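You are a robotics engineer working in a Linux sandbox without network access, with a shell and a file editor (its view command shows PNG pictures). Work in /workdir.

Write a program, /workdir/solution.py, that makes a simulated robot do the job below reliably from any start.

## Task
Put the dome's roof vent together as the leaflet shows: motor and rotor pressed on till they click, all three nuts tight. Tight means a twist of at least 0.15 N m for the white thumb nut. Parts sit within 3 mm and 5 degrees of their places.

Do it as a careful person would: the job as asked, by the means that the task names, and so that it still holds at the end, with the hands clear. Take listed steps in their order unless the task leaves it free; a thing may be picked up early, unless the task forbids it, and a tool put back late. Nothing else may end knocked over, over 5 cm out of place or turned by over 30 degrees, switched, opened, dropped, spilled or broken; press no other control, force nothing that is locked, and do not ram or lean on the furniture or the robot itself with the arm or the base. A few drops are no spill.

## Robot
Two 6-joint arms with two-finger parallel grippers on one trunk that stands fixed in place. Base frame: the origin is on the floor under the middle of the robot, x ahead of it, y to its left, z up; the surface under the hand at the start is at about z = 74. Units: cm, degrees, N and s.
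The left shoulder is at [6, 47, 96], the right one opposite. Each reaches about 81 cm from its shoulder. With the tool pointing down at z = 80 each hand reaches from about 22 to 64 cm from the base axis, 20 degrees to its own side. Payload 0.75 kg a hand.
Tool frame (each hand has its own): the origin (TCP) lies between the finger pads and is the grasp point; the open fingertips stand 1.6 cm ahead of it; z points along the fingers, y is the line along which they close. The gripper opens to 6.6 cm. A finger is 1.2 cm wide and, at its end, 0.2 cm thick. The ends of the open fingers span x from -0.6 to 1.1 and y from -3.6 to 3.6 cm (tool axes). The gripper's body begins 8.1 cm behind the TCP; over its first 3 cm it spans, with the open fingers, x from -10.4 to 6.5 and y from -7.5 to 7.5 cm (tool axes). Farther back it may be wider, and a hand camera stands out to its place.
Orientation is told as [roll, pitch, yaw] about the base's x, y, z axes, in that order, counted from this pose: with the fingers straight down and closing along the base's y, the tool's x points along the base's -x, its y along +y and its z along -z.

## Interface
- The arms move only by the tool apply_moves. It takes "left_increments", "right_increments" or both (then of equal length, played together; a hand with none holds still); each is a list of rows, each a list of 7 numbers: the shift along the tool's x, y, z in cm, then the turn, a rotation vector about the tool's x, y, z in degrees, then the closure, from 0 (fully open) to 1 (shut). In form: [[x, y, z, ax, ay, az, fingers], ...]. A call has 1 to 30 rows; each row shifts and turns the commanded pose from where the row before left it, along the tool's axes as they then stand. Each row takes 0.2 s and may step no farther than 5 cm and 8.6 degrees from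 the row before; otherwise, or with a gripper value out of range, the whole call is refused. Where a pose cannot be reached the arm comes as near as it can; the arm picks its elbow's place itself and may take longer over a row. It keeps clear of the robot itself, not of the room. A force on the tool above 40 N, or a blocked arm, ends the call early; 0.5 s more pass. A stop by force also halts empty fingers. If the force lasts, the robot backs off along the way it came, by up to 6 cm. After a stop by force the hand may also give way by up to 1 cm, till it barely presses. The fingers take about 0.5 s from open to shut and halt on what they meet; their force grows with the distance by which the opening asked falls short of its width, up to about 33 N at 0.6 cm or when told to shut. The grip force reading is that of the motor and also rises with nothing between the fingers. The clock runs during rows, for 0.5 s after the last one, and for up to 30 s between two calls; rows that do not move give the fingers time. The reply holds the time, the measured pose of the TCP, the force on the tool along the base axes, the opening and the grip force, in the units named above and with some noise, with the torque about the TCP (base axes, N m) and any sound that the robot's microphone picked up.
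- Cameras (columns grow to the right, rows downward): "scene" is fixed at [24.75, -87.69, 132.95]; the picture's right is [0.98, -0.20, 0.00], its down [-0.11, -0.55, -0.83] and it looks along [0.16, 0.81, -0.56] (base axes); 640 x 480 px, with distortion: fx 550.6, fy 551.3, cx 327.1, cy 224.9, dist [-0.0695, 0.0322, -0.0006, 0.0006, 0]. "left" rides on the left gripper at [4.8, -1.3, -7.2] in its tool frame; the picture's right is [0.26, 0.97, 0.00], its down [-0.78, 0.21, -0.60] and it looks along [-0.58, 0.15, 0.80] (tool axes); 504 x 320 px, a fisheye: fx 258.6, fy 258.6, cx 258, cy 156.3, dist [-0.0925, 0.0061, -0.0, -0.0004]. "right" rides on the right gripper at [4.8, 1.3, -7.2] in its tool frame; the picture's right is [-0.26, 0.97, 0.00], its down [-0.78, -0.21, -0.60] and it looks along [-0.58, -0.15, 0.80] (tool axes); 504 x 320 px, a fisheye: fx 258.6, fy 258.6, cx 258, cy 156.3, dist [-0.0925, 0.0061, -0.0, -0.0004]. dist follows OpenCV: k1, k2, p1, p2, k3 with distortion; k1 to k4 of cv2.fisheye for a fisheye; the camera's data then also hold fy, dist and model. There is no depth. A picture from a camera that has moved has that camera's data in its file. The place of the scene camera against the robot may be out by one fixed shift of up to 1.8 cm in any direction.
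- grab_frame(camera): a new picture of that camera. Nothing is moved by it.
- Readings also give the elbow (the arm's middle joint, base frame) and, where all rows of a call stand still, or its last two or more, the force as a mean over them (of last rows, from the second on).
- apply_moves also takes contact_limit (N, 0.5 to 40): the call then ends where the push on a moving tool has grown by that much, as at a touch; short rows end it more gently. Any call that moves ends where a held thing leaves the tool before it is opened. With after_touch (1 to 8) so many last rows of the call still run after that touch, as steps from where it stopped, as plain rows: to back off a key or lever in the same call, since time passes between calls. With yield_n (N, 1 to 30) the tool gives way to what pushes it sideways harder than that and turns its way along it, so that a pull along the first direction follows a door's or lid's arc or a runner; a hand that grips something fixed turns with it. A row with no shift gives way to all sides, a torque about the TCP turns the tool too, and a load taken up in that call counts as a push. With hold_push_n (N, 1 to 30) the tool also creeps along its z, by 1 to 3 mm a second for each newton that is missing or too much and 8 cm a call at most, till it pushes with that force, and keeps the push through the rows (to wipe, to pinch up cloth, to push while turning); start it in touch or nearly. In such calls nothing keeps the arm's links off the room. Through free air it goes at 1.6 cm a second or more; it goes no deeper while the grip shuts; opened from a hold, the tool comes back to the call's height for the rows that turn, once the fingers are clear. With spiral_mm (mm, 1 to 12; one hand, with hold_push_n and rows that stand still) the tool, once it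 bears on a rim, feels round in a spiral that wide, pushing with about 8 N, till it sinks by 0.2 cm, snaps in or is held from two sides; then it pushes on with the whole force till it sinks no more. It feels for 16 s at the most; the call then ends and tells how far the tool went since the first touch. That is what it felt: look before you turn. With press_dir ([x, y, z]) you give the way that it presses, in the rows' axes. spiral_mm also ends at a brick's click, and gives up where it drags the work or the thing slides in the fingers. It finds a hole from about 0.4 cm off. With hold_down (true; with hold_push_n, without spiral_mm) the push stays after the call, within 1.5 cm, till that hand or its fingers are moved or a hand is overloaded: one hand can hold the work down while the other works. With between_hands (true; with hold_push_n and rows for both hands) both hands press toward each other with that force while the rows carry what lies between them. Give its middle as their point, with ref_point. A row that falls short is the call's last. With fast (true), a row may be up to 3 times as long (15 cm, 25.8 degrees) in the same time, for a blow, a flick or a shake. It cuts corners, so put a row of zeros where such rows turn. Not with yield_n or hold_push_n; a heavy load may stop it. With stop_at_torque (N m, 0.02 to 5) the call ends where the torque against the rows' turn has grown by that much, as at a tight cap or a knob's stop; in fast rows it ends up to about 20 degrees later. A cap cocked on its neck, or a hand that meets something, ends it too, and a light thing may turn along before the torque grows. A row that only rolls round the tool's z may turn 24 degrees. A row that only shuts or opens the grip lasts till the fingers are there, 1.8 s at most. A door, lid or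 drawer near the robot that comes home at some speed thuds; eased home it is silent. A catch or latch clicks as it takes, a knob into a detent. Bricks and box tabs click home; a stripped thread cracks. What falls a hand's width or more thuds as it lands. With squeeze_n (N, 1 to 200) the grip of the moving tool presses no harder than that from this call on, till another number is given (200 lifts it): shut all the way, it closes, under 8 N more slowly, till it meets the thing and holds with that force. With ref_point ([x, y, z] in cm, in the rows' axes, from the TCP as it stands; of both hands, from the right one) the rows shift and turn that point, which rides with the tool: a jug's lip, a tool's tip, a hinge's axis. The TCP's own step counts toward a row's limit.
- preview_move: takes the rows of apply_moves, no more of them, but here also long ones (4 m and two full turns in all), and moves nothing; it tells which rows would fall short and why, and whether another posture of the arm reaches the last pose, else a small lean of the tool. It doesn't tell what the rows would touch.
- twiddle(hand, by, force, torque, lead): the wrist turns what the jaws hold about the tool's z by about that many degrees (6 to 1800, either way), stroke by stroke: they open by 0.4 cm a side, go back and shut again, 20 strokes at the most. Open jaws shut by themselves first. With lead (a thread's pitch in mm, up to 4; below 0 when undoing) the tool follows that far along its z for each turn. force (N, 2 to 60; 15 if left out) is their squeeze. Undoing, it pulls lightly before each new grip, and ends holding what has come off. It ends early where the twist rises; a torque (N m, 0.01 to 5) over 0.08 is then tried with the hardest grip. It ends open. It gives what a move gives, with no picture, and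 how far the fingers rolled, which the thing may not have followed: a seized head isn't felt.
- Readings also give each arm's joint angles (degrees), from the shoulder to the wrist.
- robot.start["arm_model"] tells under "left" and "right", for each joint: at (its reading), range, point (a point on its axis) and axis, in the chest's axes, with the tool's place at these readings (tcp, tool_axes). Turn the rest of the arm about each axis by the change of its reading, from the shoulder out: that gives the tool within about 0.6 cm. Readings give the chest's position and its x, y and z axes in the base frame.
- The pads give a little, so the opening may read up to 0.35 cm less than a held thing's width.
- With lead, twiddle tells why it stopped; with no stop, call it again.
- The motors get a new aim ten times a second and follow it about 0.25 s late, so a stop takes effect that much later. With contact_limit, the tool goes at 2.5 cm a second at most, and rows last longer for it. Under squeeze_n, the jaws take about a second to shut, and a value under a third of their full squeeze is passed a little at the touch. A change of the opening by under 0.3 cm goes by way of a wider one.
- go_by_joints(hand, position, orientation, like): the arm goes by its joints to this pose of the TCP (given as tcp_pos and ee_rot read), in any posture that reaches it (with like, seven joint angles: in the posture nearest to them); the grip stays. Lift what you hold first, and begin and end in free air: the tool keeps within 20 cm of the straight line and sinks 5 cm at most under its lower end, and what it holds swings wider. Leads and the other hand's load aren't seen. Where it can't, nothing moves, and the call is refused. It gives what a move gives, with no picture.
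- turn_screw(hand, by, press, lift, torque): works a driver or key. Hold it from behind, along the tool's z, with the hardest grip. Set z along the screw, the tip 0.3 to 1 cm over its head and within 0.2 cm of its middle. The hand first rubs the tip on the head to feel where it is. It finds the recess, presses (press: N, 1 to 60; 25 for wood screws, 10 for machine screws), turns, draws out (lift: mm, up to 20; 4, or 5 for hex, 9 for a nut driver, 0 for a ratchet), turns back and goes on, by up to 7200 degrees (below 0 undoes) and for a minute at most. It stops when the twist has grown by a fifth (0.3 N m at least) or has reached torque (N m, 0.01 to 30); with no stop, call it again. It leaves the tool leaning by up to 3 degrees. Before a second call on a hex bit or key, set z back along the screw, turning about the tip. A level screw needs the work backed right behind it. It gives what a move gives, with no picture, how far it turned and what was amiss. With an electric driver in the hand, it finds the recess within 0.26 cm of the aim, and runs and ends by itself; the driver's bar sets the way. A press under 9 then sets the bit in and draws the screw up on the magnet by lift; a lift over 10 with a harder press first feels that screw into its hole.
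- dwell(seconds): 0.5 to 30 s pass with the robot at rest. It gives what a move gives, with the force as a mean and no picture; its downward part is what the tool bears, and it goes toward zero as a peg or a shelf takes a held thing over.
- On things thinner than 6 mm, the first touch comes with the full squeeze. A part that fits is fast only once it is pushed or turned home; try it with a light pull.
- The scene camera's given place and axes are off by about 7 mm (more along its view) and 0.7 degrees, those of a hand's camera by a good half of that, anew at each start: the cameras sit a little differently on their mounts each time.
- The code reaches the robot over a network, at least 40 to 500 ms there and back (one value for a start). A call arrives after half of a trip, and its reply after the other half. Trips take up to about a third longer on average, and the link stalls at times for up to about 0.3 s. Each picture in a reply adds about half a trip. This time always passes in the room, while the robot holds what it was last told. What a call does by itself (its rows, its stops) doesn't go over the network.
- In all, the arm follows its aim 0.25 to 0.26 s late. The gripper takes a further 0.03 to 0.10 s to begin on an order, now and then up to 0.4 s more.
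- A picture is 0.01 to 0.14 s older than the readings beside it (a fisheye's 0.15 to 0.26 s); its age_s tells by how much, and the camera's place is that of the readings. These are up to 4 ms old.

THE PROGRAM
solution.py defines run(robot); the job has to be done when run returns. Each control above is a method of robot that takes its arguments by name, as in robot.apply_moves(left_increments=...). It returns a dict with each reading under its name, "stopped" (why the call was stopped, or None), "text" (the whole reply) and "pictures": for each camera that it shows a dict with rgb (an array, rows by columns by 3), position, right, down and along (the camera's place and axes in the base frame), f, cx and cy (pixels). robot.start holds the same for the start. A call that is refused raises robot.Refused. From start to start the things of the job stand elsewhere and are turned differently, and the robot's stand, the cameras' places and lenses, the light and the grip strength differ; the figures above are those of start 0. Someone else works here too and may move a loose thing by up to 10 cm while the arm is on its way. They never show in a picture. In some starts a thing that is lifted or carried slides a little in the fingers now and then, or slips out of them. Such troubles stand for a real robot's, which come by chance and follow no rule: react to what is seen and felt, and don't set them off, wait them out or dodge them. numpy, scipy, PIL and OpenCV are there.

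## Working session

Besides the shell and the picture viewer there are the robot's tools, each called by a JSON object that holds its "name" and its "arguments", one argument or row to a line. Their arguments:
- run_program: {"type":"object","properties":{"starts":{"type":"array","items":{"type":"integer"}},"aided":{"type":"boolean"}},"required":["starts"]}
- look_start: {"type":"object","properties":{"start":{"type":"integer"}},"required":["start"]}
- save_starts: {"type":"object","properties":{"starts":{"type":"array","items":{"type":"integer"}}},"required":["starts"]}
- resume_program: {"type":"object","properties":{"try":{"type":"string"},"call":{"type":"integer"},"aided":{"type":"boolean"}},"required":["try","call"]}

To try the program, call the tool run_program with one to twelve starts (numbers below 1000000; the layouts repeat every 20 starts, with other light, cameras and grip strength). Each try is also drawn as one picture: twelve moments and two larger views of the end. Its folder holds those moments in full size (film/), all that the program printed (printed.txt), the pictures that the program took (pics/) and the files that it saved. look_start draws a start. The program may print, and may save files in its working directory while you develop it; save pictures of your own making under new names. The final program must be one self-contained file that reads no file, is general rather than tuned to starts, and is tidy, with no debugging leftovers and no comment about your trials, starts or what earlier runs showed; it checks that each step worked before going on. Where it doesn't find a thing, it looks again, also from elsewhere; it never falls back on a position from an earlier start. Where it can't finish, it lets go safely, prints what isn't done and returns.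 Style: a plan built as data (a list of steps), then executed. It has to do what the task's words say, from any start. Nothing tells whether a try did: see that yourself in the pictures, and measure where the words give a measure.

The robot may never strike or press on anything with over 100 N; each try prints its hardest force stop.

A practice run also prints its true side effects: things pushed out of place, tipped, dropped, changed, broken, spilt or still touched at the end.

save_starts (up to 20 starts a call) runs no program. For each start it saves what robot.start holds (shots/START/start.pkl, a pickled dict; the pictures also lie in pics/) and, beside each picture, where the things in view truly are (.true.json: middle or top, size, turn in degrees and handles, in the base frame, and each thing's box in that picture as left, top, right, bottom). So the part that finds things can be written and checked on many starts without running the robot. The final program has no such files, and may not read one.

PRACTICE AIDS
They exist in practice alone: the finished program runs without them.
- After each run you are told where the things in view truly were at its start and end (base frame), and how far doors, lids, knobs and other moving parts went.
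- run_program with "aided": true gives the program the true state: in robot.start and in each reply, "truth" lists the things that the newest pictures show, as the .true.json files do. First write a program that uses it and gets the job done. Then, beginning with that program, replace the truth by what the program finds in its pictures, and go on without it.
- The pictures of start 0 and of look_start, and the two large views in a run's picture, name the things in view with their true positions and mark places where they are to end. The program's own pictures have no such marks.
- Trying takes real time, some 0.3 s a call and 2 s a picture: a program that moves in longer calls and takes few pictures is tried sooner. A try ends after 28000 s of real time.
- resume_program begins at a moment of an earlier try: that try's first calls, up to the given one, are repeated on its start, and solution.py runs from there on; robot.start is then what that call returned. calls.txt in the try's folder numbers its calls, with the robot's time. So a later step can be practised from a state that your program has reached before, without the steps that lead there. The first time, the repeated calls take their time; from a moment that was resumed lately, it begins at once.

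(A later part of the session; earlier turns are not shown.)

{"name": "run_program", "arguments": {
  "starts": [251,253,255,257,260,261,262,263,264,265,266,267],
  "aided": true
}}

```text
start 251: the program ran to its end; ended at 687 s after 244 calls; force stops 0; side effects: none; picture: runs/054_start251/film.png
truly, at the start (base frame, cm): vent housing middle [49.2, -13.1, 77.8], turned -90.0 degrees; insect screen middle [50.4, -36.2, 75.4], turned -82.0 degrees; solar hood middle [50.7, 5.8, 75.0], turned -90.0 degrees; fan motor middle [29.4, -21.7, 75.7], turned -56.0 degrees; fan rotor middle [34.0, -30.4, 75.0], turned -87.0 degrees; white thumb nut middle [32.7, 9.7, 74.8], turned -98.0 degrees; white thumb nut middle [28.4, 0.5, 74.8], turned -92.0 degrees; white thumb nut middle [38.4, -2.9, 74.8], turned -113.0 degrees; green mosaic pane middle [54.7, -52.9, 79.4], turned 0.0 degrees; brass post middle [40.7, -59.2, 79.8], turned -90.0 degrees; vent leaflet middle [72.0, -31.2, 87.3], turned -90.0 degrees; brass post middle [35.7, -59.2, 79.8], turned -90.0 degrees; yellow mosaic pane middle [54.7, -56.5, 79.4], turned 0.0 degrees; purple mosaic pane middle [54.7, -60.1, 79.4], turned 0.0 degrees; brass post middle [40.7, -64.2, 79.8], turned -90.0 degrees; brass post middle [35.7, -64.2, 79.8], turned -90.0 degrees
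truly, at the end (base frame, cm): vent housing middle [49.3, -13.1, 77.8], turned -89.0 degrees; insect screen middle [50.4, -36.2, 75.4], turned -82.0 degrees; solar hood middle [50.7, 5.8, 75.0], turned -90.0 degrees; fan motor middle [49.3, -13.1, 76.5], turned -72.0 degrees; fan rotor middle [41.0, -19.3, 75.4], turned -59.0 degrees; white thumb nut middle [32.7, 9.7, 74.8], turned -98.0 degrees; white thumb nut middle [28.4, 0.5, 74.8], turned -92.0 degrees; white thumb nut middle [38.4, -2.9, 74.8], turned -113.0 degrees; vent leaflet middle [72.0, -31.2, 87.3], turned -90.0 degrees; green mosaic pane middle [54.7, -52.9, 79.4], turned 0.0 degrees; brass post middle [40.7, -59.2, 79.8], turned -90.0 degrees; brass post middle [35.7, -59.2, 79.8], turned -90.0 degrees; yellow mosaic pane middle [54.7, -56.5, 79.4], turned 0.0 degrees; purple mosaic pane middle [54.7, -60.1, 79.4], turned 0.0 degrees; dome door middle [33.8, 69.4, 100.2], turned to 0.0 degrees (shut 0.0, open 95.0); post holder middle [38.2, -64.2, 74.9], turned -90.0 degrees
truly, parts that move: dome door turns from 0 (shut) to 95 (open) degrees: 0 at the start, 0 to 0 on the way, 0 at the end
press the rotor onto the shaft till it clicks: the rotor left the fingers
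Not done: press the rotor onto the shaft till it clicks; set the screen on its ledge; set the hood on the studs; start the first n
 real 1055 cpu 392

start 253: the program ran to its end; ended at 163 s after 116 calls; force stops 0; side effects: none; picture: runs/054_start253/film.png
truly, at the start (base frame, cm): vent housing middle [48.3, -13.6, 77.8], turned -81.0 degrees; insect screen middle [51.2, -33.7, 75.4], turned -85.0 degrees; solar hood middle [50.7, 5.8, 75.0], turned -90.0 degrees; fan motor middle [30.3, -18.9, 75.7], turned -52.0 degrees; fan rotor middle [35.1, -30.9, 75.0], turned -106.0 degrees; white thumb nut middle [29.9, 8.5, 74.8], turned -111.0 degrees; white thumb nut middle [30.4, 0.4, 74.8], turned -81.0 degrees; white thumb nut middle [30.8, -8.9, 74.8], turned -106.0 degrees; green mosaic pane middle [54.7, -52.9, 79.4], turned 0.0 degrees; brass post middle [40.7, -59.2, 79.8], turned -90.0 degrees; vent leaflet middle [72.0, -31.2, 87.3], turned -90.0 degrees; brass post middle [35.7, -59.2, 79.8], turned -90.0 degrees; yellow mosaic pane middle [54.7, -56.5, 79.4], turned 0.0 degrees; purple mosaic pane middle [54.7, -60.1, 79.4], turned 0.0 degrees; brass post middle [40.7, -64.2, 79.8], turned -90.0 degrees; brass post middle [35.7, -64.2, 79.8], turned -90.0 degrees
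truly, at the end (base frame, cm): vent housing middle [48.3, -13.6, 77.8], turned -81.0 degrees; insect screen middle [51.2, -33.7, 75.4], turned -85.0 degrees; solar hood middle [50.7, 5.8, 75.0], turned -90.0 degrees; fan motor middle [48.3, -13.6, 76.5], turned -66.0 degrees; fan rotor middle [48.3, -13.6, 78.3], turned -132.0 degrees; white thumb nut middle [29.9, 8.5, 74.8], turned -111.0 degrees; white thumb nut middle [30.4, 0.4, 74.8], turned -81.0 degrees; white thumb nut middle [30.8, -8.9, 74.8], turned -106.0 degrees; vent leaflet middle [72.0, -31.2, 87.3], turned -90.0 degrees; green mosaic pane middle [54.7, -52.9, 79.4], turned 0.0 degrees; dome door middle [33.8, 69.4, 100.2], turned to 0.0 degrees (shut 0.0, open 95.0); yellow mosaic pane middle [54.7, -56.5, 79.4], turned 0.0 degrees
truly, parts that move: dome door turns from 0 (shut) to 95 (open) degrees: 0 at the start, 0 to 0 on the way, 0 at the end
press the rotor onto the shaft till it clicks: the rotor left the fingers
The vent is put together.
 real 298 cpu 40

start 255: the program ran to its end; ended at 182 s after 114 calls; force stops 0; side effects: none; picture: runs/054_start255/film.png
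truly, at the start (base frame, cm): vent housing middle [48.2, -14.2, 77.8], turned -90.0 degrees; insect screen middle [52.4, -35.4, 75.4], turned -89.0 degrees; solar hood middle [50.7, 5.8, 75.0], turned -90.0 degrees; fan motor middle [28.9, -17.8, 75.7], turned -101.0 degrees; fan rotor middle [36.1, -29.7, 75.0], turned -118.0 degrees; white thumb nut middle [31.7, 8.9, 74.8], turned -71.0 degrees; white thumb nut middle [29.6, -2.4, 74.8], turned -94.0 degrees; white thumb nut middle [37.2, -2.0, 74.8], turned -69.0 degrees; brass post middle [35.7, -59.2, 79.8], turned -90.0 degrees; brass post middle [40.7, -59.2, 79.8], turned -90.0 degrees; green mosaic pane middle [54.7, -52.9, 79.4], turned 0.0 degrees; yellow mosaic pane middle [54.7, -56.5, 79.4], turned 0.0 degrees; brass post middle [35.7, -64.2, 79.8], turned -90.0 degrees; vent leaflet middle [72.0, -31.2, 87.3], turned -90.0 degrees; brass post middle [40.7, -64.2, 79.8], turned -90.0 degrees; purple mosaic pane middle [54.7, -60.1, 79.4], turned 0.0 degrees
truly, at the end (base frame, cm): vent housing middle [48.3, -14.0, 77.8], turned -90.0 degrees; insect screen middle [52.4, -35.4, 75.4], turned -89.0 degrees; solar hood middle [50.7, 5.8, 75.0], turned -90.0 degrees; fan motor middle [48.3, -14.0, 76.5], turned -120.0 degrees; fan rotor middle [25.0, -7.1, 75.0], turned -30.0 degrees; white thumb nut middle [31.7, 8.9, 74.8], turned -71.0 degrees; white thumb nut middle [29.6, -1.4, 74.8], turned -98.0 degrees; white thumb nut middle [37.2, -2.0, 74.8], turned -69.0 degrees; dome door middle [33.8, 69.4, 100.2], turned to 0.0 degrees (shut 0.0, open 95.0)
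truly, parts that move: dome door turns from 0 (shut) to 95 (open) degrees: 0 at the start, 0 to 0 on the way, 0 at the end
press the rotor onto the shaft till it clicks: the right hand was stopped (right hand out of reach, approached as far as the arm c
Not done: press the rotor onto the shaft till it clicks; set the screen on its ledge; set the hood on the studs; start the first n
 real 287 cpu 36

start 257: the program ran to its end; ended at 243 s after 137 calls; force stops 0; side effects: none; picture: runs/054_start257/film.png
truly, at the start (base frame, cm): vent housing middle [48.2, -14.2, 77.8], turned -90.0 degrees; insect screen middle [52.7, -34.8, 75.4], turned -86.0 degrees; solar hood middle [51.7, 5.3, 75.0], turned -93.0 degrees; fan motor middle [31.9, -22.0, 75.7], turned -71.0 degrees; fan rotor middle [36.7, -31.1, 75.0], turned -90.0 degrees; white thumb nut middle [32.1, 10.5, 74.8], turned -69.0 degrees; white thumb nut middle [28.3, -1.5, 74.8], turned -64.0 degrees; white thumb nut middle [33.9, -4.9, 74.8], turned -96.0 degrees; vent leaflet middle [72.0, -31.2, 87.3], turned -90.0 degrees; green mosaic pane middle [54.7, -52.9, 79.4], turned 0.0 degrees; brass post middle [35.7, -59.2, 79.8], turned -90.0 degrees; brass post middle [40.7, -59.2, 79.8], turned -90.0 degrees
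truly, at the end (base frame, cm): vent housing middle [48.2, -14.2, 77.8], turned -90.0 degrees; insect screen middle [52.7, -34.8, 75.4], turned -86.0 degrees; solar hood middle [51.7, 5.3, 75.0], turned -93.0 degrees; fan motor middle [48.2, -14.2, 76.5], turned -108.0 degrees; fan rotor middle [48.2, -14.1, 78.3], turned -66.0 degrees; white thumb nut middle [32.1, 10.5, 74.8], turned -69.0 degrees; white thumb nut middle [28.3, -1.5, 74.8], turned -64.0 degrees; white thumb nut middle [33.9, -4.9, 74.8], turned -96.0 degrees; vent leaflet middle [72.0, -31.2, 87.3], turned -90.0 degrees; green mosaic pane middle [54.7, -52.9, 79.4], turned 0.0 degrees; dome door middle [33.8, 69.4, 100.2], turned to 0.0 degrees (shut 0.0, open 95.0); yellow mosaic pane middle [54.7, -56.5, 79.4], turned 0.0 degrees
truly, parts that move: dome door turns from 0 (shut) to 95 (open) degrees: 0 at the start, 0 to 0 on the way, 0 at the end
press the rotor onto the shaft till it clicks: the fingers did not close on the rotor
The vent is put together.
 real 385 cpu 59

start 260: the program ran to its end; ended at 139 s after 99 calls; force stops 0; side effects: none; picture: runs/054_start260/film.png
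truly, at the start (base frame, cm): vent housing middle [48.2, -14.2, 77.8], turned -90.0 degrees; insect screen middle [51.8, -35.2, 75.4], turned -86.0 degrees; solar hood middle [50.7, 5.8, 75.0], turned -90.0 degrees; fan motor middle [29.8, -17.8, 75.7], turned -105.0 degrees; fan rotor middle [36.7, -31.1, 75.0], turned -90.0 degrees; white thumb nut middle [29.5, 3.2, 74.8], turned -123.0 degrees; white thumb nut middle [28.7, -9.0, 74.8], turned -67.0 degrees; white thumb nut middle [34.9, -5.3, 74.8], turned -82.0 degrees; brass post middle [35.7, -59.2, 79.8], turned -90.0 degrees; brass post middle [40.7, -59.2, 79.8], turned -90.0 degrees; green mosaic pane middle [54.7, -52.9, 79.4], turned 0.0 degrees; vent leaflet middle [72.0, -31.2, 87.3], turned -90.0 degrees
truly, at the end (base frame, cm): vent housing middle [48.2, -14.2, 77.8], turned -90.0 degrees; insect screen middle [51.8, -35.2, 75.4], turned -86.0 degrees; solar hood middle [50.7, 5.8, 75.0], turned -90.0 degrees; fan motor middle [48.2, -14.2, 76.5], turned -128.0 degrees; fan rotor middle [48.2, -14.1, 78.3], turned -61.0 degrees; white thumb nut middle [29.5, 3.2, 74.8], turned -123.0 degrees; white thumb nut middle [28.7, -9.0, 74.8], turned -67.0 degrees; white thumb nut middle [34.9, -5.3, 74.8], turned -82.0 degrees; vent leaflet middle [72.0, -31.2, 87.3], turned -90.0 degrees; green mosaic pane middle [54.7, -52.9, 79.4], turned 0.0 degrees; dome door middle [33.8, 69.4, 100.2], turned to 0.0 degrees (shut 0.0, open 95.0); yellow mosaic pane middle [54.7, -56.5, 79.4], turned 0.0 degrees
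truly, parts that move: dome door turns from 0 (shut) to 95 (open) degrees: 0 at the start, 0 to 0 on the way, 0 at the end
press the rotor onto the shaft till it clicks: the rotor left the fingers
The vent is put together.
 real 208 cpu 17

start 261: the program ran to its end; ended at 158 s after 94 calls; force stops 0; side effects: none; picture: runs/054_start261/film.png
truly, at the start (base frame, cm): vent housing middle [48.2, -14.2, 77.8], turned -90.0 degrees; insect screen middle [49.8, -37.2, 75.4], turned -58.0 degrees; solar hood middle [50.7, 5.8, 75.0], turned -90.0 degrees; fan motor middle [30.2, -18.9, 75.7], turned -105.0 degrees; fan rotor middle [34.1, -29.2, 75.0], turned -83.0 degrees; white thumb nut middle [27.8, -2.6, 74.8], turned -61.0 degrees; white thumb nut middle [28.6, -9.8, 74.8], turned -63.0 degrees; white thumb nut middle [36.7, -2.0, 74.8], turned -111.0 degrees; brass post middle [35.7, -59.2, 79.8], turned -90.0 degrees; brass post middle [40.7, -59.2, 79.8], turned -90.0 degrees; green mosaic pane middle [54.7, -52.9, 79.4], turned 0.0 degrees; brass post middle [35.7, -64.2, 79.8], turned -90.0 degrees; yellow mosaic pane middle [54.7, -56.5, 79.4], turned 0.0 degrees; brass post middle [40.7, -64.2, 79.8], turned -90.0 degrees; purple mosaic pane middle [54.7, -60.1, 79.4], turned 0.0 degrees; post holder middle [38.2, -64.2, 74.9], turned -90.0 degrees
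truly, at the end (base frame, cm): vent housing middle [48.3, -14.1, 77.8], turned -90.0 degrees; insect screen middle [49.8, -37.2, 75.4], turned -58.0 degrees; solar hood middle [50.7, 5.8, 75.0], turned -90.0 degrees; fan motor middle [48.3, -14.1, 76.5], turned -128.0 degrees; fan rotor middle [48.2, -14.1, 78.3], turned -47.0 degrees; white thumb nut middle [27.8, -2.6, 74.8], turned -61.0 degrees; white thumb nut middle [28.6, -9.8, 74.8], turned -63.0 degrees; white thumb nut middle [36.7, -2.0, 74.8], turned -111.0 degrees; vent leaflet middle [72.0, -31.2, 87.3], turned -90.0 degrees; green mosaic pane middle [54.7, -52.9, 79.4], turned 0.0 degrees; dome door middle [33.8, 69.4, 100.2], turned to 0.0 degrees (shut 0.0, open 95.0); yellow mosaic pane middle [54.7, -56.5, 79.4], turned 0.0 degrees
truly, parts that move: dome door turns from 0 (shut) to 95 (open) degrees: 0 at the start, 0 to 0 on the way, 0 at the end
press the rotor onto the shaft till it clicks: the rotor left the fingers
The vent is put together.
 real 292 cpu 37

start 262: the program ran to its end; ended at 168 s after 104 calls; force stops 0; side effects: none; picture: runs/054_start262/film.png
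truly, at the start (base frame, cm): vent housing middle [47.8, -12.7, 77.8], turned -93.0 degrees; insect screen middle [52.7, -32.2, 75.4], turned -90.0 degrees; solar hood middle [50.7, 5.8, 75.0], turned -90.0 degrees; fan motor middle [28.5, -20.3, 75.7], turned -94.0 degrees; fan rotor middle [39.4, -36.2, 75.0], turned -76.0 degrees; white thumb nut middle [35.6, 9.3, 74.8], turned -68.0 degrees; white thumb nut middle [30.3, 2.8, 74.8], turned -95.0 degrees; white thumb nut middle [31.7, -6.0, 74.8], turned -105.0 degrees; green mosaic pane middle [54.7, -52.9, 79.4], turned 0.0 degrees; brass post middle [40.7, -59.2, 79.8], turned -90.0 degrees; brass post middle [35.7, -59.2, 79.8], turned -90.0 degrees; yellow mosaic pane middle [54.7, -56.5, 79.4], turned 0.0 degrees; vent leaflet middle [72.0, -31.2, 87.3], turned -90.0 degrees; brass post middle [40.7, -64.2, 79.8], turned -90.0 degrees; brass post middle [35.7, -64.2, 79.8], turned -90.0 degrees; purple mosaic pane middle [54.7, -60.1, 79.4], turned 0.0 degrees
truly, at the end (base frame, cm): vent housing middle [47.9, -12.7, 77.8], turned -93.0 degrees; insect screen middle [52.7, -32.2, 75.4], turned -90.0 degrees; solar hood middle [50.7, 5.8, 75.0], turned -90.0 degrees; fan motor middle [47.9, -12.7, 76.5], turned -119.0 degrees; fan rotor middle [47.9, -12.7, 78.3], turned -146.0 degrees; white thumb nut middle [35.6, 9.3, 74.8], turned -68.0 degrees; white thumb nut middle [30.3, 2.8, 74.8], turned -95.0 degrees; white thumb nut middle [31.7, -6.0, 74.8], turned -105.0 degrees; vent leaflet middle [72.0, -31.2, 87.3], turned -90.0 degrees; green mosaic pane middle [54.7, -52.9, 79.4], turned 0.0 degrees; dome door middle [33.8, 69.4, 100.2], turned to 0.0 degrees (shut 0.0, open 95.0); yellow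 mosaic pane middle [54.7, -56.5, 79.4], turned 0.0 degrees
truly, parts that move: dome door turns from 0 (shut) to 95 (open) degrees: 0 at the start, 0 to 0 on the way, 0 at the end
press the rotor onto the shaft till it clicks: the rotor left the fingers
The vent is put together.
 real 330 cpu 51

start 263: the program ran to its end; ended at 163 s after 113 calls; force stops 0; side effects: none; picture: runs/054_start263/film.png
truly, at the start (base frame, cm): vent housing middle [48.2, -14.2, 77.8], turned -90.0 degrees; insect screen middle [49.8, -35.3, 75.4], turned -97.0 degrees; solar hood middle [50.7, 5.8, 75.0], turned -90.0 degrees; fan motor middle [28.9, -12.6, 75.7], turned -125.0 degrees; fan rotor middle [35.0, -31.6, 75.0], turned -82.0 degrees; white thumb nut middle [33.3, 9.0, 74.8], turned -103.0 degrees; white thumb nut middle [28.3, -0.9, 74.8], turned -76.0 degrees; white thumb nut middle [35.1, -1.1, 74.8], turned -124.0 degrees; green mosaic pane middle [54.7, -52.9, 79.4], turned 0.0 degrees; brass post middle [40.7, -59.2, 79.8], turned -90.0 degrees; brass post middle [35.7, -59.2, 79.8], turned -90.0 degrees; yellow mosaic pane middle [54.7, -56.5, 79.4], turned 0.0 degrees; brass post middle [40.7, -64.2, 79.8], turned -90.0 degrees; vent leaflet middle [72.0, -31.2, 87.3], turned -90.0 degrees; brass post middle [35.7, -64.2, 79.8], turned -90.0 degrees; purple mosaic pane middle [54.7, -63.7, 79.4], turned 0.0 degrees
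truly, at the end (base frame, cm): vent housing middle [48.2, -14.1, 77.8], turned -90.0 degrees; insect screen middle [49.8, -35.3, 75.4], turned -97.0 degrees; solar hood middle [50.7, 5.8, 75.0], turned -90.0 degrees; fan motor middle [48.2, -14.1, 76.5], turned -154.0 degrees; fan rotor middle [48.2, -14.2, 78.3], turned 84.0 degrees; white thumb nut middle [33.3, 9.0, 74.8], turned -103.0 degrees; white thumb nut middle [28.3, -0.9, 74.8], turned -76.0 degrees; white thumb nut middle [35.1, -1.1, 74.8], turned -124.0 degrees; vent leaflet middle [72.0, -31.2, 87.3], turned -90.0 degrees; green mosaic pane middle [54.7, -52.9, 79.4], turned 0.0 degrees; dome door middle [33.8, 69.4, 100.2], turned to 0.0 degrees (shut 0.0, open 95.0); yellow mosaic pane middle [54.7, -56.5, 79.4], turned 0.0 degrees
truly, parts that move: dome door turns from 0 (shut) to 95 (open) degrees: 0 at the start, 0 to 0 on the way, 0 at the end
press the rotor onto the shaft till it clicks: the rotor left the fingers
The vent is put together.
 real 282 cpu 34

start 264: the program ran to its end; ended at 192 s after 110 calls; force stops 0; side effects: none; picture: runs/054_start264/film.png
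truly, at the start (base frame, cm): vent housing middle [48.2, -14.2, 77.8], turned -90.0 degrees; insect screen middle [52.7, -33.6, 75.4], turned -91.0 degrees; solar hood middle [50.7, 5.8, 75.0], turned -90.0 degrees; fan motor middle [28.0, -18.3, 75.7], turned -65.0 degrees; fan rotor middle [34.7, -35.8, 75.0], turned -119.0 degrees; white thumb nut middle [39.8, -1.0, 74.8], turned -95.0 degrees; white thumb nut middle [32.0, 1.0, 74.8], turned -80.0 degrees; white thumb nut middle [31.4, -5.7, 74.8], turned -67.0 degrees; brass post middle [35.7, -59.2, 79.8], turned -90.0 degrees; brass post middle [40.7, -59.2, 79.8], turned -90.0 degrees; green mosaic pane middle [54.7, -52.9, 79.4], turned 0.0 degrees
truly, at the end (base frame, cm): vent housing middle [48.3, -14.1, 77.8], turned -90.0 degrees; insect screen middle [52.7, -33.6, 75.4], turned -91.0 degrees; solar hood middle [50.7, 5.8, 75.0], turned -90.0 degrees; fan motor middle [48.3, -14.1, 76.5], turned -77.0 degrees; fan rotor middle [48.3, -14.1, 78.3], turned -158.0 degrees; white thumb nut middle [39.8, -1.0, 74.8], turned -95.0 degrees; white thumb nut middle [32.0, 1.0, 74.8], turned -80.0 degrees; white thumb nut middle [31.4, -5.7, 74.8], turned -67.0 degrees; vent leaflet middle [72.0, -31.2, 87.3], turned -90.0 degrees; green mosaic pane middle [54.7, -52.9, 79.4], turned 0.0 degrees; dome door middle [33.8, 69.4, 100.2], turned to 0.0 degrees (shut 0.0, open 95.0); yellow mosaic pane middle [54.7, -56.5, 79.4], turned 0.0 degrees
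truly, parts that move: dome door turns from 0 (shut) to 95 (open) degrees: 0 at the start, 0 to 0 on the way, 0 at the end
press the rotor onto the shaft till it clicks: the rotor left the fingers
The vent is put together.
 real 368 cpu 61

start 265: the program ran to its end; ended at 181 s after 141 calls; force stops 0; side effects: none; picture: runs/054_start265/film.png
truly, at the start (base frame, cm): vent housing middle [48.2, -14.2, 77.8], turned -90.0 degrees; insect screen middle [49.5, -37.4, 75.4], turned -85.0 degrees; solar hood middle [50.7, 5.8, 75.0], turned -90.0 degrees; fan motor middle [32.5, -20.8, 75.7], turned -87.0 degrees; fan rotor middle [36.7, -31.1, 75.0], turned -90.0 degrees; white thumb nut middle [34.9, 10.4, 74.8], turned -89.0 degrees; white thumb nut middle [33.9, 1.8, 74.8], turned -63.0 degrees; white thumb nut middle [36.0, -4.2, 74.8], turned -86.0 degrees; green mosaic pane middle [54.7, -52.9, 79.4], turned 0.0 degrees; brass post middle [40.7, -59.2, 79.8], turned -90.0 degrees; brass post middle [35.7, -59.2, 79.8], turned -90.0 degrees; yellow mosaic pane middle [54.7, -56.5, 79.4], turned 0.0 degrees; vent leaflet middle [72.0, -31.2, 87.3], turned -90.0 degrees; purple mosaic pane middle [54.7, -60.1, 79.4], turned 0.0 degrees; brass post middle [40.7, -64.2, 79.8], turned -90.0 degrees; brass post middle [35.7, -64.2, 79.8], turned -90.0 degrees
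truly, at the end (base frame, cm): vent housing middle [47.9, -13.4, 77.8], turned -95.0 degrees; insect screen middle [49.5, -37.4, 75.4], turned -85.0 degrees; solar hood middle [50.7, 5.8, 75.0], turned -90.0 degrees; fan motor middle [47.9, -13.4, 76.5], turned -112.0 degrees; fan rotor middle [47.9, -13.4, 78.3], turned 119.0 degrees; white thumb nut middle [34.9, 10.4, 74.8], turned -89.0 degrees; white thumb nut middle [33.9, 1.8, 74.8], turned -63.0 degrees; white thumb nut middle [36.0, -4.2, 74.8], turned -86.0 degrees; vent leaflet middle [72.0, -31.2, 87.3], turned -90.0 degrees; green mosaic pane middle [54.7, -52.9, 79.4], turned 0.0 degrees; dome door middle [33.8, 69.4, 100.2], turned to 0.0 degrees (shut 0.0, open 95.0); yellow mosaic pane middle [54.7, -56.5, 79.4], turned 0.0 degrees
truly, parts that move: dome door turns from 0 (shut) to 95 (open) degrees: 0 at the start, 0 to 0 on the way, 0 at the end
press the rotor onto the shaft till it clicks: the right hand was stopped (right hand out of reach, approached as far as the arm c
The vent is put together.
 real 307 cpu 29

start 266: the program ran to its end; ended at 224 s after 149 calls; force stops 0; side effects: none; picture: runs/054_start266/film.png
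truly, at the start (base frame, cm): vent housing middle [47.9, -13.3, 77.8], turned -91.0 degrees; insect screen middle [52.5, -34.7, 75.4], turned -96.0 degrees; solar hood middle [50.7, 5.8, 75.0], turned -90.0 degrees; fan motor middle [32.5, -20.1, 75.7], turned -115.0 degrees; fan rotor middle [34.2, -33.6, 75.0], turned -87.0 degrees; white thumb nut middle [36.2, 9.0, 74.8], turned -73.0 degrees; white thumb nut middle [32.0, 1.5, 74.8], turned -118.0 degrees; white thumb nut middle [28.9, -16.0, 74.8], turned -94.0 degrees
truly, at the end (base frame, cm): vent housing middle [47.8, -13.5, 77.8], turned -91.0 degrees; insect screen middle [52.5, -34.7, 75.4], turned -96.0 degrees; solar hood middle [50.7, 5.8, 75.0], turned -90.0 degrees; fan motor middle [47.8, -13.5, 76.5], turned -129.0 degrees; fan rotor middle [47.8, -13.4, 78.3], turned -98.0 degrees; white thumb nut middle [36.2, 9.0, 74.8], turned -73.0 degrees; white thumb nut middle [32.0, 1.5, 74.8], turned -118.0 degrees; white thumb nut middle [28.9, -16.0, 74.8], turned -94.0 degrees; vent leaflet middle [72.0, -31.2, 87.3], turned -90.0 degrees; green mosaic pane middle [54.7, -52.9, 79.4], turned 0.0 degrees; dome door middle [33.8, 69.4, 100.2], turned to 0.0 degrees (shut 0.0, open 95.0); yellow mosaic pane middle [54.7, -56.5, 79.4], turned 0.0 degrees
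truly, parts that move: dome door turns from 0 (shut) to 95 (open) degrees: 0 at the start, 0 to 0 on the way, 0 at the end
press the rotor onto the shaft till it clicks: the rotor left the fingers
The vent is put together.
 real 395 cpu 81

start 267: the program ran to its end; ended at 196 s after 123 calls; force stops 0; side effects: none; picture: runs/054_start267/film.png
truly, at the start (base frame, cm): vent housing middle [48.2, -14.2, 77.8], turned -90.0 degrees; insect screen middle [52.5, -35.7, 75.4], turned -91.0 degrees; solar hood middle [50.7, 5.8, 75.0], turned -90.0 degrees; fan motor middle [28.9, -11.8, 75.7], turned -88.0 degrees; fan rotor middle [35.0, -28.8, 75.0], turned -82.0 degrees; white thumb nut middle [35.0, 8.1, 74.8], turned -96.0 degrees; white thumb nut middle [30.4, 0.0, 74.8], turned -90.0 degrees; white thumb nut middle [37.0, -1.9, 74.8], turned -81.0 degrees; green mosaic pane middle [54.7, -52.9, 79.4], turned 0.0 degrees; brass post middle [40.7, -59.2, 79.8], turned -90.0 degrees; vent leaflet middle [72.0, -31.2, 87.3], turned -90.0 degrees; brass post middle [35.7, -59.2, 79.8], turned -90.0 degrees; yellow mosaic pane middle [54.7, -56.5, 79.4], turned 0.0 degrees; purple mosaic pane middle [54.7, -60.1, 79.4], turned 0.0 degrees; brass post middle [40.7, -64.2, 79.8], turned -90.0 degrees; brass post middle [35.7, -64.2, 79.8], turned -90.0 degrees
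truly, at the end (base frame, cm): vent housing middle [48.1, -14.5, 77.8], turned -89.0 degrees; insect screen middle [52.5, -35.7, 75.4], turned -91.0 degrees; solar hood middle [50.7, 5.8, 75.0], turned -90.0 degrees; fan motor middle [48.1, -14.5, 76.5], turned -113.0 degrees; fan rotor middle [48.1, -14.4, 78.3], turned -78.0 degrees; white thumb nut middle [35.0, 8.1, 74.8], turned -96.0 degrees; white thumb nut middle [30.4, 0.0, 74.8], turned -90.0 degrees; white thumb nut middle [37.0, -1.9, 74.8], turned -81.0 degrees; vent leaflet middle [72.0, -31.2, 87.3], turned -90.0 degrees; green mosaic pane middle [54.7, -52.9, 79.4], turned 0.0 degrees; dome door middle [33.8, 69.4, 100.2], turned to 0.0 degrees (shut 0.0, open 95.0); yellow mosaic pane middle [54.7, -56.5, 79.4], turned 0.0 degrees
truly, parts that move: dome door turns from 0 (shut) to 95 (open) degrees: 0 at the start, 0 to 0 on the way, 0 at the end
press the rotor onto the shaft till it clicks: the rotor left the fingers
The vent is put together.
 real 349 cpu 44
```

```bash
cd /workdir; for s in 251 253 255 257 260 261 262 263 264 265 266 267; do echo "--- $s"; grep -E "^DROP|^press|put_down|touch_down.*t[0-9]{2,3} \||approach.*lean 1[0-9][0-9]" runs/054_start$s/out.txt | cut -c1-200; done
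```

```text
--- 251
DROP rotor 54 11/14 [43.0, -16.5, 79.0] t73
press the rotor onto the shaft till it clicks: the rotor left the fingers
press the rotor onto the shaft till it clicks: the right hand was stopped (right hand out of reach, approached as far as the arm can)
press the rotor onto the shaft till it clicks: no rotor was found
> 243 684.1 put_down right
press the rotor onto the shaft till it clicks: the rotor left the fingers
--- 253
DROP rotor 56 10/14 [34.1, -30.6, 75.0] t180
press the rotor onto the shaft till it clicks: the rotor left the fingers
   approach right lean 180 cost 150 aside -47 handlean 35 tilt 145 graze 0
> 86 126.5 put_down right
   92 touch_down   G [ 4.06 -0.02  2.42] [-32.5   1.5] TRUE [32.3, -21.6, 78.3] y-139 t70 | [48.3, -13.6, 77.8] y-81 t0 
--- 255
DROP rotor 56 9/13 [28.3, -15.3, 75.0] t180
press the rotor onto the shaft till it clicks: the rotor left the fingers
   approach right lean 180 cost 148 aside 54 handlean 35 tilt 145 graze 0
> 81 114.5 put_down right
press the rotor onto the shaft till it clicks: the rotor left the fingers
   approach right lean 180 cost 148 aside 53 handlean 35 tilt 145 graze 0
press the rotor onto the shaft till it clicks: the right hand was stopped (right hand out of reach, approached as far as the arm can)
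   approach right lean 180 cost 148 aside 53 handlean 35 tilt 145 graze 0
press the rotor onto the shaft till it clicks: the right hand was stopped (right hand out of reach, approached as far as the arm can)
--- 257
press the motor into its cup till it clicks: the motor left the fingers
DROP rotor 72 10/14 [34.9, -26.8, 75.0] t180
press the rotor onto the shaft till it clicks: the rotor left the fingers
   approach right lean 180 cost 149 aside 71 handlean 35 tilt 145 graze 0
press the rotor onto the shaft till it clicks: the fingers did not close on the rotor
--- 260
DROP rotor 46 10/14 [35.9, -25.4, 75.0] t180
press the rotor onto the shaft till it clicks: the rotor left the fingers
   approach right lean 180 cost 159 aside -93 handlean 35 tilt 145 graze 0
> 66 92.2 put_down right
   72 touch_down   G [4.09 0.1  2.47] [-33.    6.3] TRUE [35.5, -25.9, 78.1] y-50 t70 | [48.2, -14.2, 77.8] y-90 t0 
--- 261
DROP rotor 53 11/14 [40.0, -18.8, 76.4] t25
press the rotor onto the shaft till it clicks: the rotor left the fingers
--- 262
DROP rotor 63 12/15 [48.2, -22.5, 75.5] t7
press the rotor onto the shaft till it clicks: the rotor left the fingers
--- 263
DROP rotor 51 7/11 [32.1, -26.0, 75.0] t180
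press the rotor onto the shaft till it clicks: the rotor left the fingers
   approach right lean 180 cost 149 aside 67 handlean 35 tilt 145 graze 0
> 73 111.7 put_down right
   78 touch_down   G [ 3.98 -0.02  2.55] [-33.   -0.2] TRUE [35.1, -24.7, 78.4] y61 t72 | [48.2, -14.1, 77.8] y-90 t0 
--- 264
DROP rotor 71 10/15 [42.8, -23.2, 75.4] t7
press the rotor onto the shaft till it clicks: the rotor left the fingers
--- 265
DROP rotor 69 9/14 [37.2, -25.3, 75.0] t180
press the rotor onto the shaft till it clicks: the rotor left the fingers
   approach right lean 180 cost 181 aside -34 handlean 20 tilt 160 graze 1
> 92 108.0 put_down right
press the rotor onto the shaft till it clicks: the right hand was stopped (right hand out of reach, approached as far as the arm can)
> 95 119.4 put_down right
press the rotor onto the shaft till it clicks: the right hand was stopped (right hand out of reach, approached as far as the arm can)
--- 266
press the motor into its cup till it clicks: the motor was lost from sight as the hand came down
press the motor into its cup till it clicks: the motor left the fingers
DROP rotor 99 13/15 [46.5, -16.0, 79.1] t5
press the rotor onto the shaft till it clicks: the rotor left the fingers
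--- 267
DROP rotor 82 10/13 [40.8, -18.1, 77.0] t32
press the rotor onto the shaft till it clicks: the rotor left the fingers
```

```bash
cd /workdir && for s in 255 257 265; do echo "--- $s"; sed -n '/^DROP/,$p' runs/054_start$s/out.txt | grep -v " notice \|gauge" | cut -c1-330 | head -42; done
```

```text
--- 255
DROP rotor 56 9/13 [28.3, -15.3, 75.0] t180
press the rotor onto the shaft till it clicks: the rotor left the fingers
> 56 75.5 recover
   59 overlook True 0.81/470  TRUE [48.3, -14.0, 77.8] y-90 t0 b[ 0.1 -0.3  2.  -1.5]
   61 sits  0.81/275  TRUE [28.3, -15.3, 75.0] y177 t180 | [48.3, -14.0, 77.8] y-90 t0 
   leads ['[61.1 -5.  77.7] t43', '[59.7  9.  79.2] t32'] TRUE rotor [28.3, -15.3, 75.0] y177 t180
> 65 93.2 take rotor [ 28.17 -14.7   74.54] y-35.1 t[0. 0.]
   67 inspect [ 28.48 -14.66  76.27] y-35.0 t[0.1 0. ] r0.70  TRUE [28.3, -15.3, 75.0] y177 t180 | [48.3, -14.0, 77.8] y-90 t0 
   approach right lean 180 cost 148 aside 54 handlean 35 tilt 145 graze 0
   81 close_in  0.78/78 0.76/72 0.71/64 G [4.07 0.12 2.7 ] [-33.3  -0.4] TRUE [28.3, -15.2, 75.0] y176 t180 | [48.3, -14.0, 77.8] y-90 t0 
> 81 114.5 put_down right
   ! 83 122.5 apply_moves {'stopped': 'stopped in row 1 (right hand): the held thing left the tool; the commanded pose is now the measured one'}
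press the rotor onto the shaft till it clicks: the rotor left the fingers
> 83 122.5 recover
> 83 122.5 let_go right 5
   90 overlook True 0.80/489  TRUE [48.3, -14.0, 77.8] y-90 t0 b[ 0.1 -0.3  2.1 -1.6]
   92 sits  0.85/290  TRUE [25.0, -7.1, 75.0] y-30 t180 | [48.3, -14.0, 77.8] y-90 t0 
> 94 139.3 take rotor [24.46 -6.72 73.94] y-22.1 t[0. 0.]
   96 inspect  r0.89 0.89/188 r0.51 0.69/178 0.52/192 0.59/178 r0.91 r0.85 r0.89 r0.69 r0.60 r0.57  TRUE [25.0, -7.1, 75.0] y-30 t180 | [48.3, -14.0, 77.8] y-90 t0 
> 98 151.7 take rotor [25.34 -6.75 74.4 ] y-26.4 t[-0. -0.]
   100 inspect [25.24 -6.57 76.21] y-26.4 t[0.2 0. ] r0.69 r0.68  TRUE [25.0, -7.1, 75.0] y-30 t180 | [48.3, -14.0, 77.8] y-90 t0 
   approach right lean 180 cost 148 aside 53 handlean 35 tilt 145 graze 0
   ! 101 159.8 apply_moves {'right hand out of reach, approached as far as the arm can': "row 7 (row 7: the arm would meet the robot's body; short by 0.8 cm and 6.0 degrees)"}
   101 close_in RAISED   TRUE [25.0, -7.1, 75.0] y-30 t180 | [48.3, -14.0, 77.8] y-90 t0 
press the rotor onto the shaft till it clicks: the right hand was stopped (right hand out of reach, approached as far as the arm can)
> 101 159.8 recover
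> 101 159.8 let_go right 5
   107 overlook True 0.78/481  TRUE [48.3, -14.0, 77.8] y-90 t0 b[ 0.1 -0.3  2.1 -1.6]
   109 sits  0.83/286  TRUE [25.0, -7.1, 75.0] y-30 t180 | [48.3, -14.0, 77.8] y-90 t0 
> 111 173.7 take rotor [24.44 -6.67 73.94] y-22.5 t[0. 0.]
   113 inspect [25.22 -6.53 76.2 ] y-26.5 t[0.2 0.2] r0.69  TRUE [25.0, -7.1, 75.0] y-30 t180 | [48.3, -14.0, 77.8] y-90 t0 
   approach right lean 180 cost 148 aside 53 handlean 35 tilt 145 graze 0
   ! 114 182.3 apply_moves {'right hand out of reach, approached as far as the arm can': "row 5 (row 5: the arm would meet the robot's body; short by 0.4 cm and 3.0 degrees)"}
   114 close_in RAISED   TRUE [25.0, -7.1, 75.0] y-30 t180 | [48.3, -14.0, 77.8] y-90 t0 
press the rotor onto the shaft till it clicks: the right hand was stopped (right hand out of reach, approached as far as the arm can)
Not done: press the rotor onto the shaft till it clicks; set the screen on its ledge; set the hood on the studs; start the first nut; tighten the first nut; start the second nut; tighten the second nut; start the third nut; tighten the third nut; turn the vent back to how it stood; take the hands clear
--- 257
DROP rotor 72 10/14 [34.9, -26.8, 75.0] t180
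press the rotor onto the shaft till it clicks: the rotor left the fingers
> 72 121.8 recover
   75 overlook True 0.76/478  TRUE [48.2, -14.2, 77.8] y-90 t0 b[ 0.1 -0.  -2.5 -0.7]
   77 sits  0.82/291  TRUE [34.9, -26.8, 75.0] y32 t180 | [48.2, -14.2, 77.8] y-90 t0 
   leads [] TRUE rotor [34.9, -26.8, 75.0] y32 t180
> 81 133.7 take rotor [ 35.8  -27.17  74.6 ] y32.2 t[-0. -0.]
   83 inspect [ 35.49 -27.27  76.25] y-39.6 t[0.1 0.1] r0.69 r0.69  TRUE [34.9, -26.8, 75.0] y32 t180 | [48.2, -14.2, 77.8] y-90 t0 
   approach right lean 180 cost 149 aside 71 handlean 35 tilt 145 graze 0
   89 close_in RAISED 0.74/78 0.74/78  TRUE [42.9, -26.8, 75.0] y-68 t0 | [48.2, -14.2, 77.8] y-90 t0 
press the rotor onto the shaft till it clicks: the fingers did not close on the rotor
> 89 149.1 recover
> 89 149.1 let_go right 5
   94 overlook True 0.75/474  TRUE [48.2, -14.2, 77.8] y-90 t0 b[ 0.1 -0.  -2.5 -0.8]
   96 sits  0.84/295  TRUE [42.9, -26.8, 75.0] y-68 t0 | [48.2, -14.2, 77.8] y-90 t0 
   leads ['[ 43.6 -27.4  75.1] t0'] TRUE rotor [42.9, -26.8, 75.0] y-68 t0
> 98 161.6 take rotor [ 43.61 -27.45  74.13] y4.3 t[-0.3 -0.1]
   approach right lean 0 cost 0 aside 0 handlean 0 tilt -0 graze 0
   106 inspect [ 43.31 -27.39  74.07] y4.1 t[-0.  0.] 0.80/153 a0.87/349/t0/p2.1 a0.87/349/t0/p2.1 a0.87/349/t0/p2.1  TRUE [42.9, -26.8, 75.0] y-68 t0 | [48.2, -14.2, 77.8] y-90 t0 
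   approach right lean 0 cost 0 aside 0 handlean 0 tilt 0 graze 0
   115 comes_along False 0.82/74 0.99/34 0.99/34 G [0.52 0.   2.55] [-1.1  0. ] TRUE [43.1, -26.7, 79.2] y-69 t2 | [48.2, -14.2, 77.8] y-90 t0 
   115 close_in  0.82/74 0.99/34 0.99/34 G [0.52 0.   2.55] [-1.1  0. ] TRUE [43.1, -26.7, 79.2] y-69 t2 | [48.2, -14.2, 77.8] y-90 t0 
> 116 219.6 insert [0. 0. 0.] 30.51 0.60
   ! 134 238.8 apply_moves {'heard': 'snap'}
   134 touch_down   G [0.55 0.01 2.57] [-1.9 -0.1] TRUE [48.2, -14.1, 78.3] y-66 t0 | [48.2, -14.2, 77.8] y-90 t0 
> 134 238.8 let_go right 5
The vent is put together.
--- 265
DROP rotor 69 9/14 [37.2, -25.3, 75.0] t180
press the rotor onto the shaft till it clicks: the rotor left the fingers
> 69 79.4 recover
   72 overlook True 0.77/480  TRUE [48.2, -14.2, 77.8] y-90 t0 b[-0.2  0.2  1.3  1.5]
   74 sits  0.83/275  TRUE [37.2, -25.3, 75.0] y6 t180 | [48.2, -14.2, 77.8] y-90 t0 
   leads [] TRUE rotor [37.2, -25.3, 75.0] y6 t180
> 78 91.5 take rotor [ 36.53 -25.52  74.66] y1.4 t[-0.  0.]
   80 inspect [ 36.74 -24.97  76.26] y1.5 t[0.1 0.1] r0.71 r0.71  TRUE [37.2, -25.3, 75.0] y6 t180 | [48.2, -14.2, 77.8] y-90 t0 
   approach right lean 180 cost 181 aside -34 handlean 20 tilt 160 graze 1
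   92 close_in  0.77/64 0.74/64 0.79/66 0.75/58 G [ 4.25 -0.07  1.55] [-19.3   0.3] TRUE [37.1, -25.3, 75.0] y3 t180 | [47.8, -13.4, 77.8] y-95 t0 
> 92 108.0 put_down right
   ! 93 113.9 apply_moves {'right hand out of reach, approached as far as the arm can': "row 21 (row 21: the arm would meet the robot's body; short by 1.6 cm and 0.0 degrees)"}
press the rotor onto the shaft till it clicks: the right hand was stopped (right hand out of reach, approached as far as the arm can)
> 93 113.9 recover
   ! 95 119.4 apply_moves {'right hand out of reach, approached as far as the arm can': "row 14 (row 14: the arm would meet the robot's body; short by 0.6 cm and 7.0 degrees)"}
> 95 119.4 put_down right
   ! 96 125.7 apply_moves {'right hand out of reach, approached as far as the arm can': "row 23 (row 23: the arm would meet the robot's body; short by 1.6 cm and 0.0 degrees)"}
press the rotor onto the shaft till it clicks: the right hand was stopped (right hand out of reach, approached as far as the arm can)
> 96 125.7 recover
> 96 125.7 let_go right 5
   103 overlook True 0.79/449  TRUE [47.8, -13.4, 77.8] y-95 t0 b[-0.2  0.3  1.3  1.4]
   105 sits  0.82/286  TRUE [31.4, -14.0, 75.0] y152 t0 | [47.8, -13.4, 77.8] y-95 t0 
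   leads ['[ 52.6 -42.5  75. ] t41'] TRUE rotor [31.4, -14.0, 75.0] y152 t0
> 109 146.9 take rotor [ 31.15 -13.86  74.2 ] y3.4 t[ 0. -0.]
   111 inspect [ 30.64 -13.63  74.11] y3.5 t[0. 0.] r0.85 r0.85  TRUE [31.4, -14.0, 75.0] y152 t0 | [47.8, -13.4, 77.8] y-95 t0 
   120 close_in  0.83/106 0.84/101 0.89/77 G [ 0.43 -0.01  2.67] [0.4 0.6] TRUE [31.4, -14.1, 75.0] y152 t0 | [47.8, -13.4, 77.8] y-95 t0 
> 121 163.4 insert [0. 0. 0.] 20.99 0.60
   ! 138 177.0 apply_moves {'heard': 'snap'}
   138 touch_down   G [ 0.43 -0.02  2.65] [0.5 0.6] TRUE [47.9, -13.5, 78.3] y119 t0 | [47.9, -13.4, 77.8] y-95 t0 
> 138 177.0 let_go right 5
The vent is put together.
```

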